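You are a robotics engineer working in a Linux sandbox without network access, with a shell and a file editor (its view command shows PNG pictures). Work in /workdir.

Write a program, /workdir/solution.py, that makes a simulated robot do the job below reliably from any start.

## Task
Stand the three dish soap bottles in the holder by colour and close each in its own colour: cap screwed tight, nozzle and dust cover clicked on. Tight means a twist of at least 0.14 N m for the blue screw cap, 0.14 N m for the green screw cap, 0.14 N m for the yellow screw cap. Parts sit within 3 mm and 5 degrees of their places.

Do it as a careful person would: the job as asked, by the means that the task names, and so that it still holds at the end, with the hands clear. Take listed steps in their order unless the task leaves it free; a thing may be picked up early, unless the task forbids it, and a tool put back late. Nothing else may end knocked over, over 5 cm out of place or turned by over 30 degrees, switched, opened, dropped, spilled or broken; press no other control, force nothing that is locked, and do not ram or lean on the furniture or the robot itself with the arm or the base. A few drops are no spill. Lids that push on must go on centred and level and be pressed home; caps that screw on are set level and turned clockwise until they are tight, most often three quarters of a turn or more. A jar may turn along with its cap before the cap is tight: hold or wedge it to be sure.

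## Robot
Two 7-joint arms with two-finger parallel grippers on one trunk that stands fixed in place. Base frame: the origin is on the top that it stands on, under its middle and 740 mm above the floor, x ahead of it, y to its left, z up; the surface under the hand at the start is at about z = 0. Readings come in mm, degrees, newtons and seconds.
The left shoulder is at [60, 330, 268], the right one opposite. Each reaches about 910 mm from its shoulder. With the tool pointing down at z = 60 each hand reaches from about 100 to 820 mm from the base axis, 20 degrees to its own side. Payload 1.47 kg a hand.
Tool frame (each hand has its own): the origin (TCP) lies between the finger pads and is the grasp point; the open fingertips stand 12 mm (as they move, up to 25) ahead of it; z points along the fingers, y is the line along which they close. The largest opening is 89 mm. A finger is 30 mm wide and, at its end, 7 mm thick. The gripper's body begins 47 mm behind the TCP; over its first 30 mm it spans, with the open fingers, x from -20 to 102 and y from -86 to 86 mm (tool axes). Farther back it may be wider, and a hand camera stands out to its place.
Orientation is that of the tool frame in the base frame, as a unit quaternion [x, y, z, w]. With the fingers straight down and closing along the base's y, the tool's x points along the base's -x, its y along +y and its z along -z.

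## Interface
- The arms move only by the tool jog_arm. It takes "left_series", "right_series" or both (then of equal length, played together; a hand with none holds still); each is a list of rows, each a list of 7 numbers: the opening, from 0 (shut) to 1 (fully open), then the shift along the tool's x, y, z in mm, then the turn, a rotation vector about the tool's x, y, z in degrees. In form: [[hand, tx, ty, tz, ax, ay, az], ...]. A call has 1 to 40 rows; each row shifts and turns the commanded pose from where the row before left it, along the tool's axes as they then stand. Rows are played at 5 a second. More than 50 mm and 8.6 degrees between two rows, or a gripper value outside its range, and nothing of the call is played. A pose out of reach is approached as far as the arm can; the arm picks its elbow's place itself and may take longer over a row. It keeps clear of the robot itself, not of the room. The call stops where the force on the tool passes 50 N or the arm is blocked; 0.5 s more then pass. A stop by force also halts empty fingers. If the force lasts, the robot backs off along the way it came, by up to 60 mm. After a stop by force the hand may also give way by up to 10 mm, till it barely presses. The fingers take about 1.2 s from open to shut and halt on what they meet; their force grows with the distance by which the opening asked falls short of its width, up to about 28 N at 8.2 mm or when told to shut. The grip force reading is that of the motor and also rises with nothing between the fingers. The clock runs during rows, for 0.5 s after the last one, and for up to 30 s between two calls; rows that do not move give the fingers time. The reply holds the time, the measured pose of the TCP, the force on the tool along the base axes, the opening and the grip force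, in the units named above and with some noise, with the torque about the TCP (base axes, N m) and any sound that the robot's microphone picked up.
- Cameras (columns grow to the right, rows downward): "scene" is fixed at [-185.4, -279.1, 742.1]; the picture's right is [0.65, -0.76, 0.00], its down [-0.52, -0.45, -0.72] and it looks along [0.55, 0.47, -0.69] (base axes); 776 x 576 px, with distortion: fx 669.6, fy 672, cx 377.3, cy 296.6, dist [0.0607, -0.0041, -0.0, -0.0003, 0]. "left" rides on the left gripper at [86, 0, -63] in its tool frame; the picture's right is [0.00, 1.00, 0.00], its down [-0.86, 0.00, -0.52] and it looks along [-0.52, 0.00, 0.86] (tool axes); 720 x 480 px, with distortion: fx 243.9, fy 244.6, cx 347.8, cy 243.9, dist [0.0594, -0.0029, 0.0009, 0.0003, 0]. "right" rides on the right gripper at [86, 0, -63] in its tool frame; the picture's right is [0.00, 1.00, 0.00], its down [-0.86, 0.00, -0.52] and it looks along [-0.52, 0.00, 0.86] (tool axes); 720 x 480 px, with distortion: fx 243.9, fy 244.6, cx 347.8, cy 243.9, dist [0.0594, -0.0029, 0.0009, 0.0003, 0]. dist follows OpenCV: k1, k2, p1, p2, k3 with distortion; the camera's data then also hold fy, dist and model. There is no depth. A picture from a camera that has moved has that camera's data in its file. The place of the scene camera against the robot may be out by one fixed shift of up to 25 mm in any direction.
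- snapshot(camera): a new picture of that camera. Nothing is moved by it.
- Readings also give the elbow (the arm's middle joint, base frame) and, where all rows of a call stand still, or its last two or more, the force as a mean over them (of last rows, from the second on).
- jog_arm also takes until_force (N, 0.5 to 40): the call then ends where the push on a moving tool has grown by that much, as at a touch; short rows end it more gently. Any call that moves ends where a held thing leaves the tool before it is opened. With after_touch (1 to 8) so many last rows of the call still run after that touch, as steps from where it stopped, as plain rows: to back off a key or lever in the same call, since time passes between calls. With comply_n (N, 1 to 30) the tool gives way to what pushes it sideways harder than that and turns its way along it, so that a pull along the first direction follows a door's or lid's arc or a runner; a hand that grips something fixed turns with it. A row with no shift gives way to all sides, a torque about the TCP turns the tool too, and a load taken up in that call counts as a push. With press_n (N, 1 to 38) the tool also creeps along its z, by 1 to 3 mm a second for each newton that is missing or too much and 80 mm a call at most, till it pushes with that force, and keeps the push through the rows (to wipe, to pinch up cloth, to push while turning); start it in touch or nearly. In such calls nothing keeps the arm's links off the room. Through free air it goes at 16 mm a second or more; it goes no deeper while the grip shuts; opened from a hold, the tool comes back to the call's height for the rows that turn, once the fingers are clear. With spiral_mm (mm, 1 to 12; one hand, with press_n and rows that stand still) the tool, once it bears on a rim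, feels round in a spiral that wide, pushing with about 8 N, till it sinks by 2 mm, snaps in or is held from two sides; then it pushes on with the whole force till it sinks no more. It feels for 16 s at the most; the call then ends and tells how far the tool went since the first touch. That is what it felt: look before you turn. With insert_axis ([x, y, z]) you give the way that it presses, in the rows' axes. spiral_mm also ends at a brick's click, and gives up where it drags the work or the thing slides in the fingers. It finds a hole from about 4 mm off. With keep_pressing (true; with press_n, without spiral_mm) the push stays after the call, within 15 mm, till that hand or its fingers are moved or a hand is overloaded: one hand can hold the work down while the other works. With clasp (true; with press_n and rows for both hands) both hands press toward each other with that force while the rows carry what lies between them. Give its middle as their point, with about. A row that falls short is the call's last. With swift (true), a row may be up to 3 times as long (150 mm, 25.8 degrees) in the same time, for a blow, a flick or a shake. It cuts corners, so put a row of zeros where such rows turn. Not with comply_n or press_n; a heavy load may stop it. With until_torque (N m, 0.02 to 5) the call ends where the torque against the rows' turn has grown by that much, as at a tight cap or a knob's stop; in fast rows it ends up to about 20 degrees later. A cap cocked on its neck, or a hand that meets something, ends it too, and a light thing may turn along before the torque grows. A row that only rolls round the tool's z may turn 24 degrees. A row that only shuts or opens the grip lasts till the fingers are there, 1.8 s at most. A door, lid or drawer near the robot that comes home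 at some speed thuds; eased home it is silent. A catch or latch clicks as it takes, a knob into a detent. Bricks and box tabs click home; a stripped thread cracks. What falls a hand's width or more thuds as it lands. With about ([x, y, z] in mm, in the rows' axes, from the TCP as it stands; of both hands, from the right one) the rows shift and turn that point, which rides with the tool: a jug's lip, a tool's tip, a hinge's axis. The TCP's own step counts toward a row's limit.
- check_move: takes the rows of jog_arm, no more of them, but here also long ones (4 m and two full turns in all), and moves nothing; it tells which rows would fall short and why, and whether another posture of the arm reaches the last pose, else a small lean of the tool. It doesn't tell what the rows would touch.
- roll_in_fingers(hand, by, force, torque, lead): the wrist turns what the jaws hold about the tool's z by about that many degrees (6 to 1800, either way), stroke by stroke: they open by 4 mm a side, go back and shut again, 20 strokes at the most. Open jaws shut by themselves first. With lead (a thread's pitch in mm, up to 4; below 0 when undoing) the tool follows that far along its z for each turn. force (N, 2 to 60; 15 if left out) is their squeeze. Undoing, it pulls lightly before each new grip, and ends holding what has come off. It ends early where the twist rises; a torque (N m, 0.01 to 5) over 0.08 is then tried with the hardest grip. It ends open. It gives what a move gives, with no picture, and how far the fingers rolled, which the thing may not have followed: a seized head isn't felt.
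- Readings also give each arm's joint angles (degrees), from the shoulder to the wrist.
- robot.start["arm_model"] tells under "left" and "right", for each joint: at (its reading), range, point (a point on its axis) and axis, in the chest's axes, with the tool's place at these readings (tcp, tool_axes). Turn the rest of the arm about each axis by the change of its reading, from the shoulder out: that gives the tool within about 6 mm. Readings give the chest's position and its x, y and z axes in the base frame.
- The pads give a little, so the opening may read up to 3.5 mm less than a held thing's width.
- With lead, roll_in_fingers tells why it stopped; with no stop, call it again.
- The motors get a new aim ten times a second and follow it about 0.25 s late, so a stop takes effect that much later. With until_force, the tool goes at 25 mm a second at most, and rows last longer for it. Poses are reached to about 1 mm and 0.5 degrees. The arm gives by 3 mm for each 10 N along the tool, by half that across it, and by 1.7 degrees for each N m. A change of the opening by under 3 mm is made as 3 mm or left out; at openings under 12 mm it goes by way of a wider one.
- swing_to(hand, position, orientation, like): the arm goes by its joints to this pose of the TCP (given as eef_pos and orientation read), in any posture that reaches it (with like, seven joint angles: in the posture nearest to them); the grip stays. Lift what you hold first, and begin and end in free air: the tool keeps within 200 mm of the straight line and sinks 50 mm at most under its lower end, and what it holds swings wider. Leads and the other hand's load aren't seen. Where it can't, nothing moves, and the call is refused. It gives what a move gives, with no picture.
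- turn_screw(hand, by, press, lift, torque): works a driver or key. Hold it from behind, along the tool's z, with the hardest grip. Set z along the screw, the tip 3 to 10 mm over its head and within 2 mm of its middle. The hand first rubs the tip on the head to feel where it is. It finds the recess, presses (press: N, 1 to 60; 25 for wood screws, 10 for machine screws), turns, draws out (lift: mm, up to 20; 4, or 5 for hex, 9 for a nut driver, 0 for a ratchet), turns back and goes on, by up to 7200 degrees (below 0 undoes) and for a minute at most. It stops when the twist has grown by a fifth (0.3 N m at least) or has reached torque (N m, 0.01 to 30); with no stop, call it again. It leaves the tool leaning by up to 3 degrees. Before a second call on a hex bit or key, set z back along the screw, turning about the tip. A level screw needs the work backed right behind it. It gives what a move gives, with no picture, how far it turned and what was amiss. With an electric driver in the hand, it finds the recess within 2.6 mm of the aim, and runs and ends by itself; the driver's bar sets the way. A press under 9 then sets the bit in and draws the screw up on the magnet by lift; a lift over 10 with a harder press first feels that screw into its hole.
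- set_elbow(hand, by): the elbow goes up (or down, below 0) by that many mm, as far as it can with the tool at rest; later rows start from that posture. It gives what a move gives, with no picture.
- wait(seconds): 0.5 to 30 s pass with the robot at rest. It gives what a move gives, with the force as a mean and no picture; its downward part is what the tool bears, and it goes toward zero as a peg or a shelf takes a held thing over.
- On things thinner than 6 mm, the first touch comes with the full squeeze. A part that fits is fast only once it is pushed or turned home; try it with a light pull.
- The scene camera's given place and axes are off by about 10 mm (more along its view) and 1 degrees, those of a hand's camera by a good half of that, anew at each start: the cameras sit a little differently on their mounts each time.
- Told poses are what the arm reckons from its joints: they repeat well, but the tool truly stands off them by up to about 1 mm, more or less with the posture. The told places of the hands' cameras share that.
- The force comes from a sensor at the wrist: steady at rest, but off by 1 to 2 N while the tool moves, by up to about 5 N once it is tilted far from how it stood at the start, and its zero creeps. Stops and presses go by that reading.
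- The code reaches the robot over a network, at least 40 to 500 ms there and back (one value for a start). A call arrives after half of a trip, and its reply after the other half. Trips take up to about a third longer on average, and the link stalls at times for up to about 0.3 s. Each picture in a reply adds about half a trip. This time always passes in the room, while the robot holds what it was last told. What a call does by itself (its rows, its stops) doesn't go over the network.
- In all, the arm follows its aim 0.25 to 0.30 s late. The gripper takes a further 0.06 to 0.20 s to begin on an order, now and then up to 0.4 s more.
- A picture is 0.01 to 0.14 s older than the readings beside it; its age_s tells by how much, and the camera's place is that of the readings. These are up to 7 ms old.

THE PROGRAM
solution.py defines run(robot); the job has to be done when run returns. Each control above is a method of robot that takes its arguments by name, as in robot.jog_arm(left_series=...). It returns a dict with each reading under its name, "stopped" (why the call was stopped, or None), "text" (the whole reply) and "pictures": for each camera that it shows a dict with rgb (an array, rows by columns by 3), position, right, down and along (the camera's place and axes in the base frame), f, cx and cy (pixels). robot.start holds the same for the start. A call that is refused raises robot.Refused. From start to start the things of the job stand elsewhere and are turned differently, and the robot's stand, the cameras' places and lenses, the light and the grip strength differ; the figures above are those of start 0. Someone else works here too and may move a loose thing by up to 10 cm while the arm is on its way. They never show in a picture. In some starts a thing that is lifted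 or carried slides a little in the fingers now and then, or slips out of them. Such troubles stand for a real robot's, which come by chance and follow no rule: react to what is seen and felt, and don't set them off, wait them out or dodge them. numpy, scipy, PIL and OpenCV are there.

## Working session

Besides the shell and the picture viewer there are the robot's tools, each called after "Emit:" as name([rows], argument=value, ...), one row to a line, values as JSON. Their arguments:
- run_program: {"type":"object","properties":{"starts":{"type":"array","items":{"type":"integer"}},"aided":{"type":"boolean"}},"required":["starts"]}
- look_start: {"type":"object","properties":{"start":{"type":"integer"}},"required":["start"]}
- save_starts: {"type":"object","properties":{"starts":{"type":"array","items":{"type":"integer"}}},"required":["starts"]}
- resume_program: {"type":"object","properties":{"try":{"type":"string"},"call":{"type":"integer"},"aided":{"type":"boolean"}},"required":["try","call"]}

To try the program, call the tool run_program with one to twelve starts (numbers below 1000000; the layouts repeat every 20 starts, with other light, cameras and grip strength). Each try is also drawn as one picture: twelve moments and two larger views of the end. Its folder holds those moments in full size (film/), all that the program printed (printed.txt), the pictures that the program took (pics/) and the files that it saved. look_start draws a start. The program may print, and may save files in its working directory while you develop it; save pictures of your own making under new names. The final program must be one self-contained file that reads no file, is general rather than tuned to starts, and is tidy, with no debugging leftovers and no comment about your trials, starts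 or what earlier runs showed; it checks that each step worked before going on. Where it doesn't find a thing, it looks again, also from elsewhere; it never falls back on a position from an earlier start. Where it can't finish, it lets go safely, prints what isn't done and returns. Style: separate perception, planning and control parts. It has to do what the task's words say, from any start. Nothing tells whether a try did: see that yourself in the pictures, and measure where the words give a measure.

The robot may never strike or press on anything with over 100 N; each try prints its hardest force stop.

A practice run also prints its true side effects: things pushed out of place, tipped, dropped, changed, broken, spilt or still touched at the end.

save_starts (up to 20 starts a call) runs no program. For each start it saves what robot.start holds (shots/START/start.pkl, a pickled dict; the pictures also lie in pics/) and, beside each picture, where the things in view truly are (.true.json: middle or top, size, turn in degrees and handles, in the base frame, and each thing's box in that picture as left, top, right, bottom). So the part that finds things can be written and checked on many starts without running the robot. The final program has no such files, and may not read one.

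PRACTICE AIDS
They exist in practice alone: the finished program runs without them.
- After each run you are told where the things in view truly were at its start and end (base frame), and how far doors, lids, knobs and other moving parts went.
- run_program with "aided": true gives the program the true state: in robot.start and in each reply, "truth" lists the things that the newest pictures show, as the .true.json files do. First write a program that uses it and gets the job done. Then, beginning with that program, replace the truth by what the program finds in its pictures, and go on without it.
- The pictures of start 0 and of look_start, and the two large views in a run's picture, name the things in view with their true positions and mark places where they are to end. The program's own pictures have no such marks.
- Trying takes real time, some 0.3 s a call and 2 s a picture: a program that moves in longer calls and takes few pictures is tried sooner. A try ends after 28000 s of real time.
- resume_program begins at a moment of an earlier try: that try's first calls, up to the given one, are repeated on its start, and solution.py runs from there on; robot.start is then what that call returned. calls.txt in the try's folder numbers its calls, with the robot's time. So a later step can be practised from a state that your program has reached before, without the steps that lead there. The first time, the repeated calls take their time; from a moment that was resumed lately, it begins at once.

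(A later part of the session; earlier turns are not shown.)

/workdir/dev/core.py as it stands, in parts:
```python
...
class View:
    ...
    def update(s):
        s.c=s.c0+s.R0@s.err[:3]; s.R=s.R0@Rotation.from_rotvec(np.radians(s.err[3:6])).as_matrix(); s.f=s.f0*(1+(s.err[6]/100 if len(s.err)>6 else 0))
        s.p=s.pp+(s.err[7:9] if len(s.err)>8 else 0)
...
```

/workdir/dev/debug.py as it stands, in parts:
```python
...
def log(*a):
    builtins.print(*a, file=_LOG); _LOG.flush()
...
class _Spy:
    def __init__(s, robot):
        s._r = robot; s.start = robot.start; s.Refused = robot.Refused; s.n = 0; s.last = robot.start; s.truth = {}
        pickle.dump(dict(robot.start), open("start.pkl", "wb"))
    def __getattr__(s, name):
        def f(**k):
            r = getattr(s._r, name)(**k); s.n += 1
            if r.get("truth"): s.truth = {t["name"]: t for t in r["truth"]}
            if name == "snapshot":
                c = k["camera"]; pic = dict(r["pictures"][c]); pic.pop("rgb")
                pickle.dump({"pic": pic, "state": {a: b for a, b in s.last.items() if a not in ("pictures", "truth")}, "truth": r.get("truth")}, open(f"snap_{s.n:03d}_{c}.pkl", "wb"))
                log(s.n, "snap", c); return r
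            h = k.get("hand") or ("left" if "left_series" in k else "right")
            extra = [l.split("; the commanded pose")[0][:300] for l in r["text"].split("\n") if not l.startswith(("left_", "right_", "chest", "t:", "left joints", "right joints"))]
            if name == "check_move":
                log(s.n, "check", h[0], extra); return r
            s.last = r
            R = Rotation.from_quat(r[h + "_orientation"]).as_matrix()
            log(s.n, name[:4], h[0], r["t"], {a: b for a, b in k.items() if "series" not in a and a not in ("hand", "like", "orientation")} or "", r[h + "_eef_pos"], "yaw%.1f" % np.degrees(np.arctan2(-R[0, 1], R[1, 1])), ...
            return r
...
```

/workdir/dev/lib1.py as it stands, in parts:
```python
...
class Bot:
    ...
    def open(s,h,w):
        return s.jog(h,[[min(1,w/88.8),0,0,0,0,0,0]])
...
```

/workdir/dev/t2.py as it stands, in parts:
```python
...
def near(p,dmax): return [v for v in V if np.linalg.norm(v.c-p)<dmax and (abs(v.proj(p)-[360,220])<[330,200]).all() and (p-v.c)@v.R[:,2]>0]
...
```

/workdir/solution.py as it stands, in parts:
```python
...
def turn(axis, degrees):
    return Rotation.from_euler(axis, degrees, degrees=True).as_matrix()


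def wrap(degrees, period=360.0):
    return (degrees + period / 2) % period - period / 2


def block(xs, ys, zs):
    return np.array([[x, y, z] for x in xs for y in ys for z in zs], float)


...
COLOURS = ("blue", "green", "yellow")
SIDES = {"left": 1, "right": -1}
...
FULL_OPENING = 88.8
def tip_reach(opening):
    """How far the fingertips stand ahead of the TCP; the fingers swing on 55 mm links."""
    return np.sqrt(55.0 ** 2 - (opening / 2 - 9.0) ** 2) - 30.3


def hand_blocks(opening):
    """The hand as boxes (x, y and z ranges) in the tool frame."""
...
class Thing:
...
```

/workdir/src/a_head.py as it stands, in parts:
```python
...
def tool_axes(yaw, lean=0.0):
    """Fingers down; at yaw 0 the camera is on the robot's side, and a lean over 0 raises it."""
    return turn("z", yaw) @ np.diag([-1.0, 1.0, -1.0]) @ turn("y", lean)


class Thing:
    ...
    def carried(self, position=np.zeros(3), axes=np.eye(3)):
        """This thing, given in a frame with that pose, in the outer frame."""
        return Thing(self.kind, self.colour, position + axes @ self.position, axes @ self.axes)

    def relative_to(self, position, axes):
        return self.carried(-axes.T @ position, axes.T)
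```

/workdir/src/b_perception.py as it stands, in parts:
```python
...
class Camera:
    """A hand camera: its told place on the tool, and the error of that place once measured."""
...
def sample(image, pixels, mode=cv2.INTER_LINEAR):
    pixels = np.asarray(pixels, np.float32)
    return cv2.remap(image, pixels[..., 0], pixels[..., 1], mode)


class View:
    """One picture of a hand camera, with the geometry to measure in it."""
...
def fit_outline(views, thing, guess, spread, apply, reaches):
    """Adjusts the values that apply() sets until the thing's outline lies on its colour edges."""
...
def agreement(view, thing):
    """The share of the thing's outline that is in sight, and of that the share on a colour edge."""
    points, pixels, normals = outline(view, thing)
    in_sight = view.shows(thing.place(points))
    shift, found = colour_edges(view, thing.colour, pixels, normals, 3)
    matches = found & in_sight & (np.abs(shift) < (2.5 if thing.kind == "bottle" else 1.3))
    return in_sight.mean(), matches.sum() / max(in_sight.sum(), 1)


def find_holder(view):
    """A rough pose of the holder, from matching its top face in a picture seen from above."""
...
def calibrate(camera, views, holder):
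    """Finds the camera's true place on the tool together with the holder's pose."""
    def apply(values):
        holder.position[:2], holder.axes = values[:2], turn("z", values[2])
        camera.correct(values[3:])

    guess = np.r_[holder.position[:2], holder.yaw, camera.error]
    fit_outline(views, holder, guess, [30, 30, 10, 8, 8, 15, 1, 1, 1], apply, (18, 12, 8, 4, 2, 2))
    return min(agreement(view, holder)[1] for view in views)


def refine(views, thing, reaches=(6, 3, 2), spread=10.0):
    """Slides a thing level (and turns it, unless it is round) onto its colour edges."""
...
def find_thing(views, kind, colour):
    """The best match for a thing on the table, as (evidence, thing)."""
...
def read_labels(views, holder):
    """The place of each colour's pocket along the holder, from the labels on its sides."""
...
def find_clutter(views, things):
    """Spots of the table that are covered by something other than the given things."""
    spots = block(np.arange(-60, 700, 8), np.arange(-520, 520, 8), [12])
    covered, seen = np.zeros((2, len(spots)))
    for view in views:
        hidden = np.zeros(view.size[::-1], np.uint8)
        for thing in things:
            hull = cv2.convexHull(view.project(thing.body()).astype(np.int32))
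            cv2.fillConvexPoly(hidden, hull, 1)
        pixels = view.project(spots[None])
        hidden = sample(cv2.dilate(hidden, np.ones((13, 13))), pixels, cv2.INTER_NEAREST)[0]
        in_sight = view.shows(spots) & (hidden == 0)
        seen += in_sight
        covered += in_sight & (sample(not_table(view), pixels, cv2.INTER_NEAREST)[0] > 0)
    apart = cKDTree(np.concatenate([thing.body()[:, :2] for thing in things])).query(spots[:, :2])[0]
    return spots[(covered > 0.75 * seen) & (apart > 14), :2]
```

View /workdir/tmp/m.png

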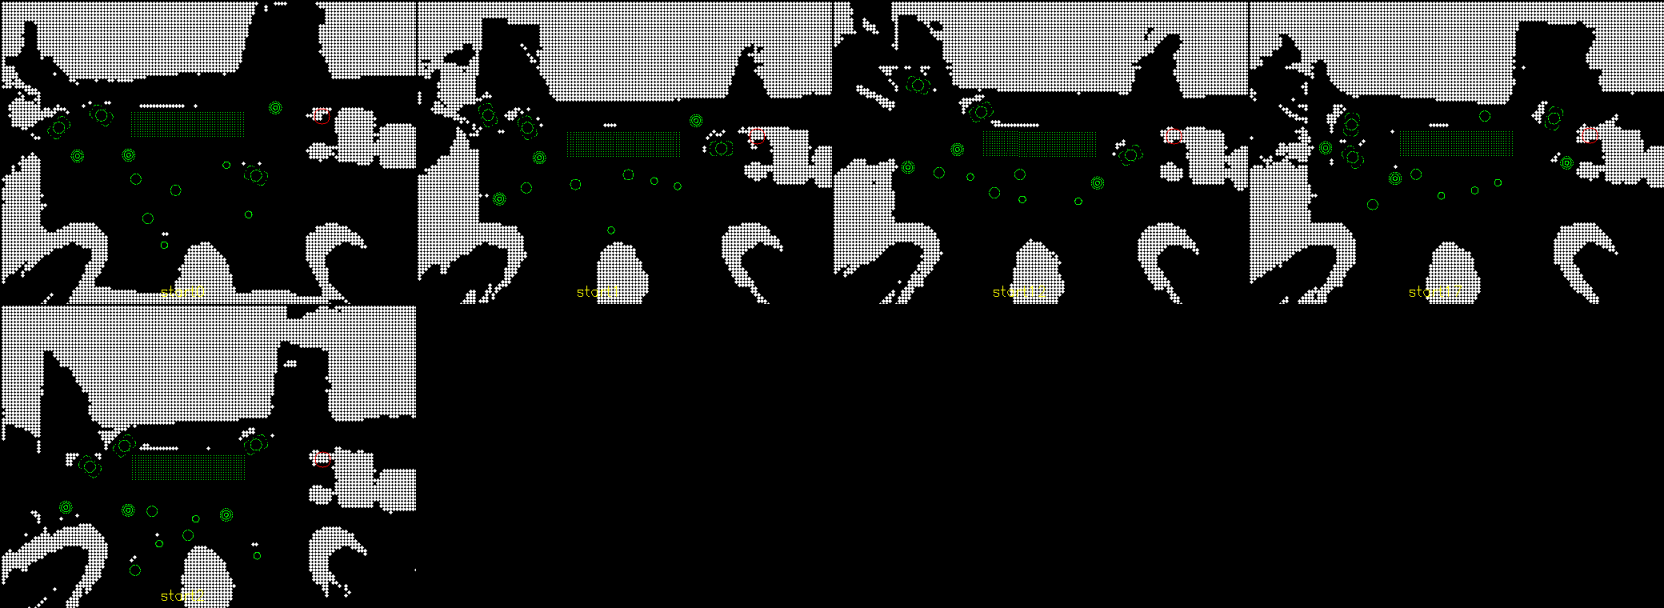

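```bash
cd /workdir && python3 - <<'EOF'
s=open('/workdir/src/b_perception.py').read()
s=s.replace('''    pixels = np.asarray(pixels, np.float32)
    return cv2.remap''','''    pixels = np.asarray(pixels, np.float32)
    if not pixels.size:
        return np.zeros(pixels.shape[:-1], image.dtype)
    return cv2.remap''')
s=s.replace("return in_sight.mean(), matches.sum() / max(in_sight.sum(), 1)","return in_sight.sum() / max(len(points), 1), matches.sum() / max(in_sight.sum(), 1)")
s=s.replace('''    apart = cKDTree(np.concatenate([thing.body()[:, :2] for thing in things])).query(spots[:, :2])[0]
    return spots[(covered > 0.75 * seen) & (apart > 14), :2]
''','''    spots = spots[covered > 0.75 * seen, :2]
    for thing in things:
        body = thing.body()
        shadow = 16 + 0.1 * body[:, 2].max()
        spots = spots[cKDTree(body[:, :2]).query(spots)[0] > shadow]
    return spots[cKDTree(spots).query_ball_point(spots, 17, return_length=True) > 3]
''')
s+='''

def measure_held(view, held):
    """Fits a held thing's pose in the tool frame: it may have slid or tipped between the pads."""
    thing = held.carried(view.tool_position, view.tool_axes)
    pads = np.array([0, 0, tip_reach(view.opening) - 12])

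    def in_hand(values):
        tip = turn("y", values[2])
        return held.carried(pads - tip @ pads + [values[0], values[3], values[1]], tip)

    found = np.zeros(4)

    def apply(values):
        found[:] = values
        moved = in_hand(values).carried(view.tool_position, view.tool_axes)
        thing.position, thing.axes = moved.position, moved.axes

    fit_outline([view], thing, np.zeros(4), [5, 5, 10, 0.5], apply, (10, 6, 3, 2))
    return found, agreement(view, thing)
'''
open('/workdir/src/b_perception.py','w').write(s)
EOF
cat > src/c_planning.py <<'EOF'


# ---------------------------------------------------------------------------------------------
# Planning
# ---------------------------------------------------------------------------------------------

Grasp = namedtuple("Grasp", "side position yaw lean opening clearance cost")
CLUTTER_HEIGHTS = np.arange(10, 270, 25)


def hand_gaps(points, position, axes, opening):
    """How far each point is from the hand; below zero inside it."""
    local = ((points - position) @ axes)[:, None]
    boxes = np.sort(np.array(hand_blocks(opening) + WRIST_BLOCKS, float), axis=2)
    outside = np.maximum(boxes[..., 0] - local, local - boxes[..., 1])
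    return (np.linalg.norm(np.maximum(outside, 0), axis=2) + np.minimum(outside.max(2), 0)).min(1)


def nearby(points, position, radius):
    return points[np.linalg.norm(points[:, :2] - position[:2], axis=1) < radius]


def bearing(shoulder, position):
    dx, dy = np.asarray(position[:2]) - shoulder
    return np.degrees(np.arctan2(dy, dx))


def upright_grasps(thing):
    """Ways to take a standing thing, as (position, yaw, lean, opening, cost)."""
    part = PARTS[thing.kind]
    position = np.r_[thing.position[:2], part.grip]
    if thing.kind == "bottle":
        return ([(position, thing.yaw + yaw, 0, part.width + 26, 0) for yaw in (0, 180)]
                + [(position, thing.yaw + yaw, 0, BOTTLE_LENGTH + 22, 25) for yaw in (90, 270)])
    return [(position, yaw, 0, part.width + 18, 0) for yaw in range(0, 360, 10)]


def rank_grasps(ways, others, clutter, shoulders):
    """The grasps of both hands, with those first that leave most room and suit the arm."""
    centre = ways[0][0]
    solid = nearby(np.concatenate([other.body() for other in others]), centre, 200)
    unknown = nearby(clutter, centre, 140)
    unknown = np.c_[np.repeat(unknown, len(CLUTTER_HEIGHTS), 0), np.tile(CLUTTER_HEIGHTS, len(unknown))]
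    grasps = []
    for position, yaw, lean, opening, cost in ways:
        pose = position, tool_axes(yaw, lean), opening
        clearance = hand_gaps(solid, *pose).min(initial=100)
        overlap = np.clip(12 - hand_gaps(unknown, *pose), 0, 15) @ np.exp(-unknown[:, 2] / 150)
        cost += max(0, 22 - clearance) ** 2 / 8 + 300 * (clearance < 2) + 1.5 * np.sqrt(overlap)
        for side, shoulder in shoulders.items():
            distance = np.linalg.norm(position[:2] - shoulder)
            roll = abs(wrap(yaw - bearing(shoulder, position) - 180))
            strain = ((distance - 380) / 100) ** 2 + max(0, 235 - distance) + (roll / 110) ** 2
            if roll < 165:
                grasps.append(Grasp(side, position, yaw, lean, opening, clearance, cost + strain))
    return sorted(grasps, key=lambda grasp: grasp.cost)


def free_spot(near, others, clutter, shoulder):
    """A place within easy reach, close to the given one, with room all round for the hand."""
    spots = block(np.arange(160, 460, 10), np.arange(-300, 301, 10), [0])[:, :2]
    room = cKDTree(clutter).query(spots)[0] - 30
    for other in others:
        body = other.body()
        room = np.minimum(room, cKDTree(body[:, :2]).query(spots)[0] - 45 * (body[:, 2].max() > 60))
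    reach = np.abs(np.linalg.norm(spots - shoulder, axis=1) - 400)
    cost = (np.linalg.norm(spots - near[:2], axis=1) + 20 * np.maximum(0, 55 - room)
            + 10 * np.maximum(0, reach - 140))
    return spots[np.argmin(cost)]


def search_pattern(spacing, layers):
    """Offsets on a triangular grid, from the middle outwards."""
    steps = range(-layers, layers + 1)
    grid = spacing * np.array([(i + j / 2, j * np.sqrt(0.75)) for i in steps for j in steps])
    distances = np.linalg.norm(grid, axis=1).round(3)
    order = np.lexsort((np.arctan2(grid[:, 1], grid[:, 0]), distances))
    return grid[order][distances[order] <= spacing * layers + 0.01]
EOF
cat > src/d_arm.py <<'EOF'


# ---------------------------------------------------------------------------------------------
# Control
# ---------------------------------------------------------------------------------------------

class Setback(Exception):
    """A step didn't work."""


class Arm:
    """One arm. Rows are steps from the commanded pose, so that pose (the aim) is tracked here."""

    def __init__(self, robot, side):
        self.robot, self.side, self.sign = robot, side, SIDES[side]
        self.readings = robot.start
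        self.shoulder = np.array(robot.start["arm_model"][side]["point"][0][:2])
        self.grip = min(1.0, self.opening / FULL_OPENING)
        self.aim, self.aim_axes = self.position, self.axes
        self.camera = Camera(robot.start["pictures"][side], self.position, self.axes)
        self.held = None

    def reading(self, name):
        return self.readings[f"{self.side}_{name}"]

    @property
    def position(self):
        return np.array(self.reading("eef_pos"), float)

    @property
    def axes(self):
        return Rotation.from_quat(self.reading("orientation")).as_matrix()

    @property
    def opening(self):
        return self.reading("gripper_width")

    @property
    def yaw(self):
        return np.degrees(np.arctan2(-self.aim_axes[0, 1], self.aim_axes[1, 1]))

    def rows_along(self, poses, step):
        """Rows through poses (position, yaw, lean), turning so as to keep the last joint in range."""
        rows, start, axes, start_yaw = [], self.aim, self.aim_axes, self.yaw
        roll = self.reading("joint angles")[6]
        for position, yaw, lean in poses:
            swing = wrap(bearing(self.shoulder, position) - bearing(self.shoulder, start))
            angle = wrap(yaw - start_yaw)
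            if abs(angle) > 5:
                angle = swing + self.sign * (wrap(roll + self.sign * (angle - swing)) - roll)
            first = Rotation.from_matrix(tool_axes(start_yaw).T @ axes).as_rotvec(degrees=True)
            tilt = [0, lean, 0] - first
            count = int(max(np.linalg.norm(position - start) / step,
                            (abs(angle) + np.linalg.norm(tilt)) / 8.3)) + 1
            for share in np.arange(1, count + 1) / count:
                following = (tool_axes(start_yaw + share * angle)
                             @ Rotation.from_rotvec(first + share * tilt, degrees=True).as_matrix())
                twist = Rotation.from_matrix(axes.T @ following).as_rotvec(degrees=True)
                rows.append([self.grip, *(axes.T @ (position - start) / count), *twist])
                axes = following
            start, start_yaw, roll = np.asarray(position, float), yaw, roll + self.sign * (angle - swing)
        return [[float(value) for value in row] for row in rows]

    def rest_rows(self, count):
        return [[self.grip, 0, 0, 0, 0, 0, 0]] * count

    def jog(self, rows, **options):
        """Plays the rows and tells whether they were stopped."""
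        for first in range(0, len(rows), 40):
            self.readings = self.robot.jog_arm(**{f"{self.side}_series": rows[first:first + 40]},
                                               **options)
            if self.readings["stopped"]:
                return True
        return False

    def can_reach(self, poses):
        rows = np.array(self.rows_along(poses, 150))
        reply = self.robot.check_move(**{f"{self.side}_series": rows[:40].tolist()})
        return "every row is in reach" in reply["text"]

    def follow(self, poses, step=45.0):
        """Goes through poses in free air."""
        stopped = self.jog(self.rows_along(poses, step) + self.rest_rows(2))
        position, yaw, lean = poses[-1]
        self.aim, self.aim_axes = np.array(position, float), tool_axes(yaw, lean)
        if stopped or np.linalg.norm(self.position - self.aim) > 5:
            self.aim, self.aim_axes = self.position, self.axes
            self.check_hold()
            raise Setback(f"the {self.side} arm didn't get through")
        self.check_hold()

    @property
    def lean(self):
        return np.degrees(np.arctan2(self.aim_axes[2, 0], -self.aim_axes[2, 2]))

    def move(self, position, step=45.0):
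        self.follow([(np.array(position, float), self.yaw, self.lean)], step)

    def rise(self, height):
        if height > self.aim[2]:
            self.move(np.r_[self.aim[:2], height])

    def route(self, position, yaw, lean, height):
        """Poses that lead up to a height, across, and down to the goal."""
        position = np.array(position, float)
        height = max(height, position[2])
        return [(np.r_[self.aim[:2], max(height, self.aim[2])], self.yaw, self.lean),
                (np.r_[position[:2], height], yaw, lean), (position, yaw, lean)]

    def lower(self, height, force, step=5.0):
        """Goes straight down to a height, or until it bears on something, and tells if it does."""
        goal = np.r_[self.aim[:2], height]
        touched = self.jog(self.rows_along([(goal, self.yaw, self.lean)], step) + self.rest_rows(2),
                           until_force=force)
        self.aim = np.r_[self.aim[:2], self.position[2] if touched else height]
        self.check_hold()
        return touched

    def set_opening(self, opening):
        self.grip = float(np.clip(opening / FULL_OPENING, 0, 1))
        self.jog(self.rest_rows(2))

    def release(self, opening):
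        self.held = None
        self.set_opening(opening)

    def check_hold(self):
        if self.held and self.opening < 8:
            self.held = None
            raise Setback("it slipped out of the fingers")

    def look(self):
        picture = self.robot.snapshot(camera=self.side)["pictures"][self.side]
        return View(picture, self.camera, self.opening)
EOF
cat > src/e_job.py <<'EOF'


CLEAR_HEIGHT = 310
ATTEMPTS = 5

# Where the hands look from, as (x, y on the hand's own side, z) and yaw.
LOOKOUTS = [((380, 230, 330), 180), ((230, 110, 330), 180), ((300, 90, 330), 0)]
MORE_LOOKOUTS = [((420, 60, 330), 180), ((330, 330, 330), 270), ((400, 330, 330), 90),
                 ((260, 0, 330), 90)]
# Where they look at the holder from, as the offset from its middle and yaw.
HOLDER_LOOKOUTS = [((-90, 0, 190), 0), ((0, -60, 165), 90), ((0, 0, 165), 180),
                   ((0, 60, 165), 270), ((0, 0, 115), 90)]

# Heights of a part's foot: where it bears on the rim of its place, and below which it has found
# the way in. Then the force to feel with, and the spacing of the spots that are tried.
Entry = namedtuple("Entry", "rim inside force spacing")
ENTRIES = {
    "bottle": Entry(40, 25, 7, 3.0),
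    "cap": Entry(138, 136.6, 3, 2.0),
    "nozzle": Entry(166, 164.3, 3, 1.8),
    "cover": Entry(169, 150.8, 3, 1.8),
}


class Job:
    def __init__(self, robot):
        self.robot = robot
        self.arms = {side: Arm(robot, side) for side in SIDES}
        self.shoulders = {side: arm.shoulder for side, arm in self.arms.items()}
        self.holders, self.pockets = {}, {}
        self.loose, self.fitted = {}, {}
        self.clutter = np.zeros((0, 2))
        self.parked = set()

    def others(self, thing=None):
        known = [*self.holders.values()][:1] + [*self.loose.values(), *self.fitted.values()]
        return [other for other in known if other is not thing]

    def park(self, arm):
        if arm.side not in self.parked:
            arm.follow(arm.route((340, 600 * arm.sign, 380), 180, 0, 340))
            self.parked.add(arm.side)

    def use(self, side):
        """Gives that arm the table to itself."""
        for other in self.arms.values():
            if other.side != side:
                self.park(other)
        self.parked.discard(side)
        return self.arms[side]

    def look_from(self, side, position, yaw, height=CLEAR_HEIGHT):
        arm = self.use(side)
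        arm.follow(arm.route(position, yaw, 0, height))
        return arm.look()

    def look_out(self, side, lookout):
        (x, y, z), yaw = lookout
        return self.look_from(side, (x, y * SIDES[side], z), yaw * SIDES[side])

    # ----- Getting to know the table -----

    def survey(self):
        views = [view for side in SIDES for view in self.measure_holder(side)]
        self.pockets = read_labels(views, self.holders["left"])
        self.recognise(views, product(PARTS, COLOURS))
        self.clutter = find_clutter(views, self.others())

    def measure_holder(self, side):
        """Finds the holder with one hand and calibrates that hand's camera on it."""
        sign = SIDES[side]
        views = [self.look_out(side, lookout) for lookout in LOOKOUTS]
        for lookout in [None] + MORE_LOOKOUTS:
            views += [self.look_out(side, lookout)] if lookout else []
            holder = find_holder(views[-1])
            if holder:
                close = [self.look_from(side, holder.place((x, y * sign, z)),
                                        holder.yaw + yaw * sign, 165)
                         for (x, y, z), yaw in HOLDER_LOOKOUTS]
                quality = calibrate(self.arms[side].camera, views + close, holder)
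                log("calib", side, quality, holder.position, holder.yaw, self.arms[side].camera.error)  # dev
                if quality > 0.6:
                    self.holders[side] = holder
                    return views + close
        raise Setback("the holder wasn't found")

    def recognise(self, views, wanted):
        """Enters the wanted things where the views show them, the clearest first."""
        matches = sorted((find_thing(views, *name) for name in wanted), key=lambda match: -match[0])
        for weight, thing in matches:
            log("recognise", round(weight, 1), thing and (thing.kind, thing.colour, thing.position, round(thing.yaw)))  # dev
            if weight > 1.1 and all(np.linalg.norm(thing.position - other.position) > 12
                                    for other in self.loose.values()):
                self.loose[thing.kind, thing.colour] = thing

    def locate(self, name):
        """The loose thing's place; if that isn't known, both hands look for it."""
        views = []
        sides = sorted(SIDES, key=lambda side: side in self.parked)
        for lookouts, side in product((LOOKOUTS, MORE_LOOKOUTS), sides):
            if name not in self.loose:
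                views += [self.look_out(side, lookout) for lookout in lookouts]
                self.recognise(views, [name])
        if name not in self.loose:
            raise Setback("it is nowhere in sight")
        return self.loose[name]

    def confirm(self, view, thing):
        """Corrects the thing's place by a close view, and tells how far that moved it."""
        seen = refine([view], thing.carried(), (12, 6, 3, 2), 4.0)
        in_sight, share = agreement(view, seen)
        shift = np.linalg.norm(seen.position - thing.position)
        log("confirm", thing.kind, thing.colour, "sight %.2f share %.2f" % (in_sight, share), thing.position, seen.position, "yaw %.1f %.1f" % (thing.yaw, seen.yaw))  # dev
        if share < (0.35 if thing.kind == "bottle" else 0.6) or shift > 7:
            del self.loose[thing.kind, thing.colour]
            raise Setback("it isn't where it was")
        if thing.kind != "bottle" or shift > 3:
            thing.position, thing.axes = seen.position, seen.axes
        return shift

    # ----- Picking up and putting down -----

    def choose_grasp(self, thing):
        grasps = rank_grasps(upright_grasps(thing), self.others(thing), self.clutter, self.shoulders)
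        for side in sorted(SIDES, key=lambda s: min(g.cost for g in grasps if g.side == s)):
            arm = self.use(side)
            for grasp in [grasp for grasp in grasps if grasp.side == side][:8]:
                log("grasp", grasp)  # dev
                if grasp.clearance > 0 and arm.can_reach(
                        arm.route(grasp.position, grasp.yaw, grasp.lean, CLEAR_HEIGHT)):
                    return arm, grasp
        raise Setback("no hand can get at it")

    def pick(self, thing):
        arm, grasp = self.choose_grasp(thing)
        offset = grasp.position - thing.position
        over = thing.body()[:, 2].max() + 45
        arm.grip = grasp.opening / FULL_OPENING
        arm.follow(arm.route(np.r_[grasp.position[:2], over], grasp.yaw, grasp.lean, CLEAR_HEIGHT))
        self.confirm(arm.look(), thing)
        arm.move(np.r_[(thing.position + offset)[:2], over - 12])
        if arm.lower(grasp.position[2], 5):
            del self.loose[thing.kind, thing.colour]
            raise Setback("the fingers met something")
        if self.confirm(arm.look(), thing) > 3:
            raise Setback("it has shifted")
        arm.set_opening(0)
        del self.loose[thing.kind, thing.colour]
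        held = thing.relative_to(arm.position, arm.axes)
        held.position[1] = 0
        width = np.ptp(held.body()[:, 1])
        log("held", held.position, width, arm.opening)  # dev
        if not -5 < arm.opening - width < 3:
            arm.release(grasp.opening)
            raise Setback("the grip missed it")
        arm.held = held
        log("in hand", measure_held(arm.look(), held))  # dev
        return arm

    def carry(self, arm, goal, yaw, height):
        """Takes the held thing over a place, with its foot at that height."""
        foot = arm.held.position
        position = np.r_[goal, height] - tool_axes(yaw) @ foot
        poses = arm.route(position, yaw, 0, foot[2] + (160 if arm.held.kind == "bottle" else 195))
        if arm.aim[0] > position[0]:
            poses.insert(1, (np.r_[position[0], poses[0][0][1:]], arm.yaw, 0))
        arm.follow(poses)

    def put_down(self, arm):
        held = arm.held
        spot = free_spot(arm.aim, self.others(), self.clutter, arm.shoulder)
        self.carry(arm, spot, arm.yaw, 25)
        arm.lower(held.position[2] - 5, 4, 3)
        thing = held.carried(arm.position, arm.axes)
        arm.release(arm.opening + 18)
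        self.loose[held.kind, held.colour] = Thing(held.kind, held.colour,
                                                   np.r_[thing.position[:2], 0], turn("z", thing.yaw))

    # ----- Assembling -----

    def place_of(self, side, kind, colour):
        holder = self.holders[side]
        return Thing(kind, colour, holder.place((0, self.pockets[colour], PARTS[kind].seat)),
                     turn("z", holder.yaw + 90))

    def fitting_yaw(self, arm, place):
        yaw = self.holders[arm.side].yaw + 90 * arm.sign
        if place.kind == "bottle" and abs(arm.held.axes[0, 0]) < 0.7:
            yaw += 90 * arm.sign
        return yaw

    def feel_in(self, arm, place):
        """Taps round the place with the held part until the part finds its way in."""
        entry, foot = ENTRIES[place.kind], arm.held.position
        centre = place.position[:2] - (arm.aim_axes @ foot)[:2]
        for offset in search_pattern(entry.spacing, 2):
            arm.move(np.r_[centre + offset, foot[2] + entry.rim + 4])
            arm.lower(foot[2] + place.position[2] - 4, entry.force, 4 if place.kind == "bottle" else 2)
            log("tap", place.kind, offset, "foot %.1f" % (arm.position[2] - foot[2]), "off", arm.position[:2] - centre)  # dev
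            if arm.position[2] - foot[2] < entry.inside:
                return
            arm.rise(foot[2] + entry.rim + 4)
        raise Setback("it didn't find its way in")

    def screw_on(self, arm):
        arm.held = None
        for _ in range(4):
            arm.readings = self.robot.roll_in_fingers(hand=arm.side, by=720, force=25, torque=0.2,
                                                      lead=3)
            arm.aim, arm.aim_axes = arm.position, arm.axes
            arm.grip = arm.opening / FULL_OPENING
            if "twist at the wrist rose" in arm.readings["text"]:
                return
        raise Setback("it doesn't get tight")

    def press_top(self, arm, place, force):
        """Presses on the part with the shut fingertips and tells how far it stands too high."""
        top = place.position[2] + PARTS[place.kind].height + tip_reach(0)
        arm.rise(top + 14)
        arm.set_opening(0)
        arm.move(np.r_[place.position[:2], top + 6])
        arm.lower(top - 14, force, 1.5)
        excess = arm.position[2] - top
        log("top", place.kind, place.colour, "%.1f" % excess)  # dev
        arm.rise(top + 20)
        return excess

    def install(self, kind, colour):
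        arm = self.pick(self.locate((kind, colour)))
        place = self.place_of(arm.side, kind, colour)
        self.carry(arm, place.position[:2], self.fitting_yaw(arm, place), ENTRIES[kind].rim + 28)
        view = arm.look()
        log("in hand", measure_held(view, arm.held))  # dev
        if kind in ("nozzle", "cover"):
            cap = refine([view], self.place_of(arm.side, "cap", colour), (8, 4, 2, 2), 3.0)
            log("cap at", cap.position - place.position, agreement(view, cap))  # dev
            place.position[:2] = cap.position[:2]
        self.feel_in(arm, place)
        if kind == "cap":
            self.screw_on(arm)
        else:
            if kind != "bottle":
                arm.lower(arm.held.position[2] + place.position[2] - 10, 14, 1.5)
                log("pushed %.1f" % (arm.position[2] - arm.held.position[2]))  # dev
            arm.release(arm.opening + 16)
        if abs(self.press_top(arm, place, 6 if kind in ("bottle", "cap") else 24)) > 2:
            raise Setback("it doesn't sit right")
        self.fitted[kind, colour] = place

    def recover(self):
        for arm in self.arms.values():
            if arm.held:
                self.put_down(arm)

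    def work(self):
        self.survey()
        for kind, colour in product(PARTS, COLOURS):
            for _ in range(ATTEMPTS):
                try:
                    self.recover()
                    log("=====", kind, colour)  # dev
                    self.install(kind, colour)
                    break
                except Setback as setback:
                    print(f"{colour} {PARTS[kind].name}: {setback}")
                    log("SETBACK", kind, colour, setback)  # dev
                    if "slipped" in str(setback) or "sit right" in str(setback):  # dev
                        self.look_out(min(SIDES, key=lambda s: s in self.parked), LOOKOUTS[1]); return  # dev
        for arm in self.arms.values():
            arm.rise(CLEAR_HEIGHT)


def run(robot):
    Job(robot).work()
EOF
python3 - <<'EOF'
s=open('/workdir/src/b_perception.py').read()
s=s.replace("    return min(agreement(view, holder)[1] for view in views)","    return np.median([agreement(view, holder)[1] for view in views])")
open('/workdir/src/b_perception.py','w').write(s)
s=open('/workdir/dev/debug.py').read()
s=s.replace('''log(s.n, "snap", c); return r''','''log(s.n, "snap", c, [(t["name"], t["centre"], t["tilt"]) for t in r.get("truth") or [] if t["name"] in s.where and (np.abs(np.subtract(t["centre"], s.where[t["name"]])).max() > 1.5)] or "")
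                s.where.update({t["name"]: t["centre"] for t in r.get("truth") or []}); return r''').replace("s.truth = {}\n","s.truth = {}; s.where = {}\n")
open('/workdir/dev/debug.py','w').write(s)
EOF
cat > build.sh <<'EOF'
#!/bin/bash
cd /workdir
if [ "$1" = final ]; then cat src/[a-e]_*.py | grep -v '# dev$' > solution.py; else cat src/[a-e]_*.py dev/debug.py > solution.py; fi
python3 -m py_compile solution.py && wc -l solution.py
EOF
chmod +x build.sh; ./build.sh
```

```text
1039 solution.py
```

Emit:
run_program(starts=[0,5], aided=true)

```text
start 0: the program ran to its end; ended at 843 s after 343 calls; force stops 0; side effects: none; picture: runs/014_start0/film.png
truly, at the start (base frame, mm): blue dish soap bottle middle [261.0, -121.0, 69.0], turned -115.0 degrees; green dish soap bottle middle [413.0, 267.0, 69.0], turned 55.0 degrees; yellow dish soap bottle middle [382.0, 373.0, 69.0], turned -43.0 degrees; blue screw cap middle [311.0, 326.0, 18.0], turned -68.0 degrees; blue nozzle middle [165.0, -101.0, 9.0], turned 86.0 degrees; blue dust cover middle [155.0, 150.0, 13.0], turned -84.0 degrees; green screw cap middle [431.0, -169.0, 18.0], turned -109.0 degrees; green nozzle middle [90.0, 109.0, 9.0], turned 19.0 degrees; green dust cover middle [226.0, 80.0, 13.0], turned 13.0 degrees; yellow screw cap middle [313.0, 198.0, 18.0], turned -101.0 degrees; yellow nozzle middle [289.0, -46.0, 9.0], turned -115.0 degrees; yellow dust cover middle [253.0, 180.0, 13.0], turned -158.0 degrees; pump barrel middle [410.0, -285.0, 42.0], turned -90.0 degrees; ball cage middle [320.0, -285.0, 9.0], turned -90.0 degrees; leaflet middle [617.0, 144.0, 133.0], turned -86.0 degrees; gasket middle [387.0, -375.0, 19.0], turned -90.0 degrees
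truly, at the end (base frame, mm): blue dish soap bottle middle [390.0, 136.0, 77.0], turned -89.0 degrees; green dish soap bottle middle [390.0, 50.0, 77.0], turned 88.0 degrees; yellow dish soap bottle middle [390.0, -36.0, 77.0], turned -90.0 degrees; blue screw cap middle [390.0, 136.0, 148.0], turned 29.0 degrees; blue dust cover middle [390.0, 136.0, 161.0], turned -75.0 degrees; green screw cap middle [390.0, 50.0, 148.0], turned 145.0 degrees; green nozzle middle [90.0, 109.0, 9.0], turned 19.0 degrees; green dust cover middle [226.0, 80.0, 13.0], turned 13.0 degrees; yellow screw cap middle [390.0, -36.0, 148.0], turned 168.0 degrees; yellow nozzle middle [289.0, -46.0, 9.0], turned -115.0 degrees; yellow dust cover middle [390.0, -36.0, 161.0], turned 164.0 degrees; piston middle [410.0, -610.0, 38.0], turned -90.0 degrees; leaflet middle [617.0, 144.0, 133.0], turned -86.0 degrees; pump barrel middle [410.0, -285.0, 42.0], turned -90.0 degrees; ball cage middle [320.0, -285.0, 9.0], turned -90.0 degrees; leaflet middle [619.0, -540.0, 133.0], turned -90.0 degrees
green nozzle: it isn't where it was
green nozzle: it isn't where it was
green nozzle: it isn't where it was
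green nozzle: it isn't where it was
green nozzle: it isn't where it was
yellow nozzle: it isn't where it was
yellow nozzle: it isn't where it was
yellow nozzle: the right arm didn't get through
yellow nozzle: it isn't where it was
yellow nozzle: it isn't where it was
green dust cover: the right arm didn't get through
green dust cover: it isn't where it was
green dust cover: it isn't where it was
green dust cover: it isn't where it was
green dust cover: it isn't where it was

start 5: the program ran to its end; ended at 1021 s after 504 calls; force stops 0; side effects: none; picture: runs/014_start5/film.png
truly, at the start (base frame, mm): blue dish soap bottle middle [467.0, -231.0, 69.0], turned -8.0 degrees; green dish soap bottle middle [368.0, 208.0, 69.0], turned -82.0 degrees; yellow dish soap bottle middle [300.0, 255.0, 69.0], turned -169.0 degrees; blue screw cap middle [188.0, 242.0, 18.0], turned -153.0 degrees; blue nozzle middle [243.0, -205.0, 9.0], turned -125.0 degrees; blue dust cover middle [209.0, 52.0, 13.0], turned 94.0 degrees; green screw cap middle [279.0, -268.0, 18.0], turned 163.0 degrees; green nozzle middle [233.0, 150.0, 9.0], turned 119.0 degrees; green dust cover middle [197.0, -65.0, 13.0], turned 42.0 degrees; yellow screw cap middle [302.0, 161.0, 18.0], turned -158.0 degrees; yellow nozzle middle [263.0, -72.0, 9.0], turned -127.0 degrees; yellow dust cover middle [72.0, 203.0, 13.0], turned 14.0 degrees; leaflet middle [556.0, 46.0, 133.0], turned -83.0 degrees; pump barrel middle [360.0, -335.0, 42.0], turned -90.0 degrees; ball cage middle [270.0, -335.0, 9.0], turned -90.0 degrees; gasket middle [337.0, -425.0, 19.0], turned -90.0 degrees
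truly, at the end (base frame, mm): blue dish soap bottle middle [340.0, 85.0, 77.0], turned 90.0 degrees; green dish soap bottle middle [340.0, 0.0, 77.0], turned 92.0 degrees; yellow dish soap bottle middle [339.0, -86.0, 77.0], turned 90.0 degrees; blue screw cap middle [340.0, 85.0, 148.0], turned 136.0 degrees; blue dust cover middle [340.0, 85.0, 161.0], turned 112.0 degrees; green screw cap middle [340.0, 0.0, 148.0], turned 174.0 degrees; green nozzle middle [233.0, 150.0, 9.0], turned 119.0 degrees; green dust cover middle [345.0, -3.0, 163.0], turned 15.0 degrees; yellow screw cap middle [339.0, -86.0, 148.0], turned 167.0 degrees; yellow nozzle middle [339.0, -86.0, 161.0], turned -35.0 degrees; yellow dust cover middle [72.0, 203.0, 13.0], turned 14.0 degrees; piston middle [360.0, -660.0, 38.0], turned -90.0 degrees; leaflet middle [569.0, -590.0, 133.0], turned -90.0 degrees; gasket middle [337.0, -425.0, 19.0], turned -90.0 degrees; valve ball middle [275.0, -425.0, 19.0], turned -90.0 degrees; pump barrel middle [360.0, -335.0, 42.0], turned -90.0 degrees
green nozzle: it isn't where it was
green nozzle: it isn't where it was
green nozzle: it isn't where it was
green nozzle: it isn't where it was
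green nozzle: it isn't where it was
green dust cover: the right arm didn't get through
green dust cover: the left arm didn't get through
green dust cover: it is nowhere in sight
green dust cover: it is nowhere in sight
green dust cover: it is nowhere in sight
yellow dust cover: no hand can get at it
yellow dust cover: no hand can get at it
yellow dust cover: no hand can get at it
yellow dust cover: no hand can get at it
yellow dust cover: no hand can get at it
```

```bash
cd /workdir; cat > dev/lg.sh <<'EOF'
#!/bin/bash
# short log: everything but plain calls
grep -vE '^[0-9]+ (jog_|check|snap (left|right) $)' $1/log.txt | sed -e 's/np.float64//g; s/array//g; s/Grasp(side=//; s/position=//; s/  */ /g' -e 's/\([0-9]\.[0-9][0-9]\)[0-9]*/\1/g' | cut -c1-${2:-170}
EOF
chmod +x dev/lg.sh; dev/lg.sh runs/014_start0 | grep -v recognise | head -150
```

```text
7 snap left [('leaflet', [617.0, 144.0, 133.0], 0)]
9 snap left [('leaflet', [617.0, 144.0, 133.0], 0)]
11 snap left [('leaflet', [617.0, 144.0, 133.0], 0)]
13 snap left [('leaflet', [619.0, -540.0, 133.0], 0)]
15 snap left [('leaflet', [617.0, 144.0, 133.0], 0)]
17 snap left [('leaflet', [617.0, 144.0, 133.0], 0)]
calib left 0.92 [389.3 49.7 0. ] -0.02 [ 1.4 3. 4.8 -0.2 0. 0.4]
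26 snap right [('leaflet', [617.0, 144.0, 133.0], 0)]
calib right 0.93 [389.4 51. 0. ] 0.01 [ 6.7 -0.6 -0.9 -0.7 0.4 -0.3]
===== bottle blue
grasp 'right', ([ 260.6, -120.4, 108. ]), yaw=(245.55), lean=0, opening=62, clearance=(86.14), cost=(0.83))
confirm bottle blue sight 1.00 share 1.00 [ 260.6 -120.4 0. ] [ 260.5 -118.6 0. ] yaw 65.6 63.5
confirm bottle blue sight 1.00 share 1.00 [ 260.6 -120.4 0. ] [ 260.9 -118.8 0. ] yaw 65.6 63.9
held [ 0.1 0. 107.8] 36.18 36.0
in hand (([ 1.4, 4.4, -0.8, 1.3]), ((1.0), (1.0)))
44 snap right [('blue dish soap bottle', [389.0, 135.0, 137.0], 0)]
in hand (([ 2.6, 1.3, -0.8, 1.6]), ((1.0), (1.0)))
tap bottle [0. 0.] foot 7.7 off [0.2 0.2]
top bottle blue 0.2
===== bottle green
grasp 'left', ([411.9, 266.7, 108. ]), yaw=(54.27), lean=0, opening=62, clearance=(23.16), cost=(1.15))
56 snap left [('blue dish soap bottle', [389.0, 135.0, 77.0], 0), ('leaflet', [619.0, -540.0, 133.0], 0)]
confirm bottle green sight 1.00 share 1.00 [411.9 266.7 0. ] [411.8 265. 0. ] yaw 54.3 52.3
59 snap left [('leaflet', [617.0, 144.0, 133.0], 0)]
confirm bottle green sight 1.00 share 1.00 [411.9 266.7 0. ] [411.4 265.6 0. ] yaw 54.3 54.9
held [ 0.6 0. 108. ] 36.19 36.0
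61 snap left [('leaflet', [617.0, 144.0, 133.0], 0)]
in hand (([ 2.3, 8.6, -2.4, 0.1]), ((1.0), (1.0)))
63 snap left [('green dish soap bottle', [391.0, 49.0, 137.0], 0), ('leaflet', [617.0, 144.0, 133.0], 0)]
in hand (([ 2.5, 5.1, -1.6, 0.1]), ((1.0), (0.97)))
tap bottle [0. 0.] foot 7.9 off [ 1.1 -0.3]
top bottle green -0.3
===== bottle yellow
grasp 'left', ([380.7, 373.4, 108. ]), yaw=(134.25), lean=0, opening=62, clearance=(65.03), cost=(26.33))
74 snap left [('green dish soap bottle', [391.0, 49.0, 77.0], 0), ('leaflet', [619.0, -540.0, 133.0], 0)]
confirm bottle yellow sight 1.00 share 1.00 [380.7 373.4 0. ] [382.4 371.8 0. ] yaw 134.3 137.3
77 snap left [('leaflet', [617.0, 144.0, 133.0], 0)]
confirm bottle yellow sight 1.00 share 1.00 [380.7 373.4 0. ] [382.5 371.8 0. ] yaw 134.3 136.5
held [ -0.9 0. 109.8] 36.29 36.0
79 snap left [('leaflet', [617.0, 144.0, 133.0], 0)]
in hand (([ 3. , 3.2, -1.2, 0.1]), ((1.0), (1.0)))
81 snap left [('yellow dish soap bottle', [391.0, -36.0, 137.0], 0), ('leaflet', [617.0, 144.0, 133.0], 0)]
in hand (([ 3.1, 8.3, -2.1, 0.1]), ((1.0), (1.0)))
tap bottle [0. 0.] foot 8.2 off [ 1.1 -0.3]
top bottle yellow -0.2
===== cap blue
grasp 'left', ([309.9, 326.8, 29.5]), yaw=180, lean=0, opening=49, clearance=(69.35), cost=(1.69))
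92 snap left [('yellow dish soap bottle', [391.0, -36.0, 77.0], 0), ('leaflet', [619.0, -540.0, 133.0], 0)]
confirm cap blue sight 1.00 share 1.00 [309.9 326.8 0. ] [310.6 325.8 0. ] yaw -0.0 -0.0
95 snap left [('leaflet', [617.0, 144.0, 133.0], 0)]
confirm cap blue sight 1.00 share 0.93 [310.6 325.8 0. ] [310.1 325.6 0. ] yaw -0.0 -0.0
held [-0.8 0. 31.6] 31.10 30.8
97 snap left [('leaflet', [617.0, 144.0, 133.0], 0)]
in hand (([ 1.4, -0.6, -0.2, -0. ]), ((1.0), (0.71)))
99 snap left [('blue screw cap', [391.0, 133.0, 185.0], 1), ('leaflet', [617.0, 144.0, 133.0], 0)]
in hand (([ 0.6, -0. , 0.9, 0. ]), ((1.0), (0.72)))
tap cap [0. 0.] foot 135.1 off [ 1. -0.3]
102 roll l 266.9 {'by': 720, 'force': 25, 'torque': 0.2, 'lead': 3} [389.9, 135.1, 162.9] yaw141.4 F [-0.4, 0.3, 0.0] Tz 0.01 w 46.0 0.0 q [57, -13, -26, 140, -7, 52, -3]
top cap blue 0.0
===== cap green
grasp 'right', ([ 430.8, -169. , 29.5]), yaw=200, lean=0, opening=49, clearance=(42.97), cost=(0.05))
111 snap right [('blue screw cap', [390.0, 135.0, 148.0], 0), ('leaflet', [617.0, 144.0, 133.0], 0)]
confirm cap green sight 1.00 share 0.98 [ 430.8 -169. 0. ] [ 430.5 -167.9 0. ] yaw -0.0 -0.0
114 snap right [('leaflet', [617.0, 144.0, 133.0], 0)]
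confirm cap green sight 1.00 share 0.61 [ 430.5 -167.9 0. ] [ 430.8 -167.9 0. ] yaw -0.0 -0.0
held [-0.1 0. 30.6] 30.97 30.8
116 snap right [('green screw cap', [431.0, -167.0, 18.0], 0)]
in hand (([0.3, 0.4, 1.2, 1. ]), ((0.85), (0.42)))
118 snap right [('green screw cap', [389.0, 51.0, 186.0], 0)]
in hand (([-0.3, 0.9, 1.5, 1. ]), ((0.85), (0.44)))
tap cap [0. 0.] foot 134.8 off [-0.5 -0.1]
121 roll r 343.0 {'by': 720, 'force': 25, 'torque': 0.2, 'lead': 3} [388.6, 51.4, 161.2] yaw132.2 F [-0.5, 0.2, 0.0] Tz -0.02 w 46.4 0.1 q [45, 10, 4, 116, -1, 53, 98] ['
top cap green 0.1
===== cap yellow
grasp 'left', ([312.3, 199. , 29.5]), yaw=0, lean=0, opening=49, clearance=(21.17), cost=(2.92))
130 snap left [('green screw cap', [390.0, 50.0, 148.0], 0), ('leaflet', [619.0, -540.0, 133.0], 0)]
confirm cap yellow sight 1.00 share 1.00 [312.3 199. 0. ] [313.3 198. 0. ] yaw -0.0 -0.0
133 snap left [('leaflet', [617.0, 144.0, 133.0], 0)]
confirm cap yellow sight 1.00 share 0.85 [313.3 198. 0. ] [313.5 198.1 0. ] yaw -0.0 -0.0
held [ 0.3 0. 29.8] 31.03 30.4
135 snap left [('leaflet', [617.0, 144.0, 133.0], 0)]
in hand (([ 1.4, -0.7, 0.3, -0.2]), ((0.97), (0.78)))
137 snap left [('yellow screw cap', [392.0, -36.0, 186.0], 0), ('leaflet', [617.0, 144.0, 133.0], 0)]
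in hand (([ 1.4, -0.7, 1.3, -0. ]), ((1.0), (0.61)))
tap cap [0. 0.] foot 134.5 off [2. 0.1]
140 roll l 431.2 {'by': 720, 'force': 25, 'torque': 0.2, 'lead': 3} [389.7, -34.2, 159.9] yaw144.5 F [-0.2, 0.1, -0.2] Tz 0.01 w 46.0 0.2 q [59, 8, -11, 119, 1, 52, 12] [
top cap yellow -0.1
===== nozzle blue
grasp 'left', ([ 163.8, -101.5, 28.5]), yaw=100, lean=0, opening=35, clearance=(87.10), cost=(0.40))
148 snap left [('yellow dish soap bottle', [390.0, -34.0, 77.0], 0), ('yellow screw cap', [390.0, -34.0, 148.0], 0)]
confirm nozzle blue sight 1.00 share 1.00 [ 163.8 -101.5 0. ] [ 164. -100.6 0. ] yaw -0.0 -0.0
confirm nozzle blue sight 1.00 share 0.84 [ 164. -100.6 0. ] [ 164. -100.9 0. ] yaw -0.0 -0.0
held [-0.6 0. 28.5] 17.06 16.8
in hand (([ 14.3, -8.1, -30.8, 0. ]), ((1.0), (0.60)))
155 snap left [('blue nozzle', [389.0, 135.0, 202.0], 0), ('leaflet', [619.0, -540.0, 133.0], 0)]
in hand (([-1.7, 2.3, -1.7, -0.2]), ((1.0), (0.68)))
cap at [ 0. -0. -22.] ((1.0), (0.91))
tap nozzle [0. 0.] foot 162.5 off [0.3 0. ]
pushed 154.7
top nozzle blue -0.4
===== nozzle green
grasp 'right', ([ 88.1, 108.8, 28.5]), yaw=250, lean=0, opening=35, clearance=(36.41), cost=(0.37))
168 snap right [('blue nozzle', [390.0, 135.0, 161.0], 0)]
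confirm nozzle green sight 1.00 share 0.68 [ 88.1 108.8 0. ] [ 89.3 108.6 0. ] yaw -0.0 -0.0
confirm nozzle green sight 1.00 share 0.53 [ 89.3 108.6 0. ] [ 89.4 109.2 0. ] yaw -0.0 -0.0
SETBACK nozzle green it isn't where it was
===== nozzle green
grasp 'right', ([ 90. , 109.2, 28.5]), yaw=250, lean=0, opening=35, clearance=(34.93), cost=(0.38))
confirm nozzle green sight 1.00 share 0.78 [ 90. 109.2 0. ] [ 89.5 108.9 0. ] yaw -0.0 -0.0
confirm nozzle green sight 1.00 share 0.53 [ 89.5 108.9 0. ] [ 89.4 109.1 0. ] yaw -0.0 -0.0
SETBACK nozzle green it isn't where it was
===== nozzle green
grasp 'right', ([ 89.8, 109.3, 28.5]), yaw=250, lean=0, opening=35, clearance=(34.93), cost=(0.38))
confirm nozzle green sight 1.00 share 0.82 [ 89.8 109.3 0. ] [ 89.1 108.8 0. ] yaw -0.0 -0.0
confirm nozzle green sight 1.00 share 0.49 [ 89.1 108.8 0. ] [ 89.6 109.2 0. ] yaw -0.0 -0.0
SETBACK nozzle green it isn't where it was
===== nozzle green
grasp 'right', ([ 89.5, 109.5, 28.5]), yaw=250, lean=0, opening=35, clearance=(34.94), cost=(0.38))
confirm nozzle green sight 1.00 share 0.98 [ 89.5 109.5 0. ] [ 89.3 109. 0. ] yaw -0.0 -0.0
confirm nozzle green sight 1.00 share 0.54 [ 89.3 109. 0. ] [ 89.8 109.2 0. ] yaw -0.0 -0.0
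SETBACK nozzle green it isn't where it was
===== nozzle green
grasp 'right', ([ 89.8, 109.3, 28.5]), yaw=250, lean=0, opening=35, clearance=(34.96), cost=(0.38))
confirm nozzle green sight 1.00 share 0.85 [ 89.8 109.3 0. ] [ 89.6 109.2 0. ] yaw -0.0 -0.0
confirm nozzle green sight 1.00 share 0.54 [ 89.6 109.2 0. ] [ 89.2 109.4 0. ] yaw -0.0 -0.0
SETBACK nozzle green it isn't where it was
===== nozzle yellow
grasp 'right', ([287.6, -45.9, 28.5]), yaw=250, lean=0, opening=35, clearance=(21.75), cost=(0.06))
222 snap right [('leaflet', [617.0, 144.0, 133.0], 0)]
confirm nozzle yellow sight 1.00 share 1.00 [287.6 -45.9 0. ] [287.9 -45.6 0. ] yaw -0.0 -0.0
confirm nozzle yellow sight 1.00 share 0.42 [287.9 -45.6 0. ] [287.9 -45.2 0. ] yaw -0.0 -0.0
SETBACK nozzle yellow it isn't where it was
===== nozzle yellow
grasp 'right', ([288.1, -44.8, 28.5]), yaw=260, lean=0, opening=35, clearance=(21.57), cost=(0.11))
confirm nozzle yellow sight 1.00 share 0.96 [288.1 -44.8 0. ] [288.2 -45.4 0. ] yaw -0.0 -0.0
confirm nozzle yellow sight 1.00 share 0.47 [288.2 -45.4 0. ] [288. -45.2 0. ] yaw -0.0 -0.0
SETBACK nozzle yellow it isn't where it was
===== nozzle yellow
SETBACK nozzle yellow the right arm didn't get through
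===== nozzle yellow
grasp 'right', ([288.3, -44.7, 28.5]), yaw=260, lean=0, opening=35, clearance=(21.39), cost=(0.13))
confirm nozzle yellow sight 1.00 share 0.89 [288.3 -44.7 0. ] [288.1 -45.5 0. ] yaw -0.0 -0.0
confirm nozzle yellow sight 1.00 share 0.44 [288.1 -45.5 0. ] [288.6 -45.6 0. ] yaw -0.0 -0.0
SETBACK nozzle yellow it isn't where it was
===== nozzle yellow
grasp 'right', ([288.3, -44.7, 28.5]), yaw=260, lean=0, opening=35, clearance=(21.41), cost=(0.13))
confirm nozzle yellow sight 1.00 share 0.87 [288.3 -44.7 0. ] [288.1 -45.6 0. ] yaw -0.0 -0.0
confirm nozzle yellow sight 1.00 share 0.43 [288.1 -45.6 0. ] [288.1 -45.7 0. ] yaw -0.0 -0.0
SETBACK nozzle yellow it isn't where it was
===== cover blue
```

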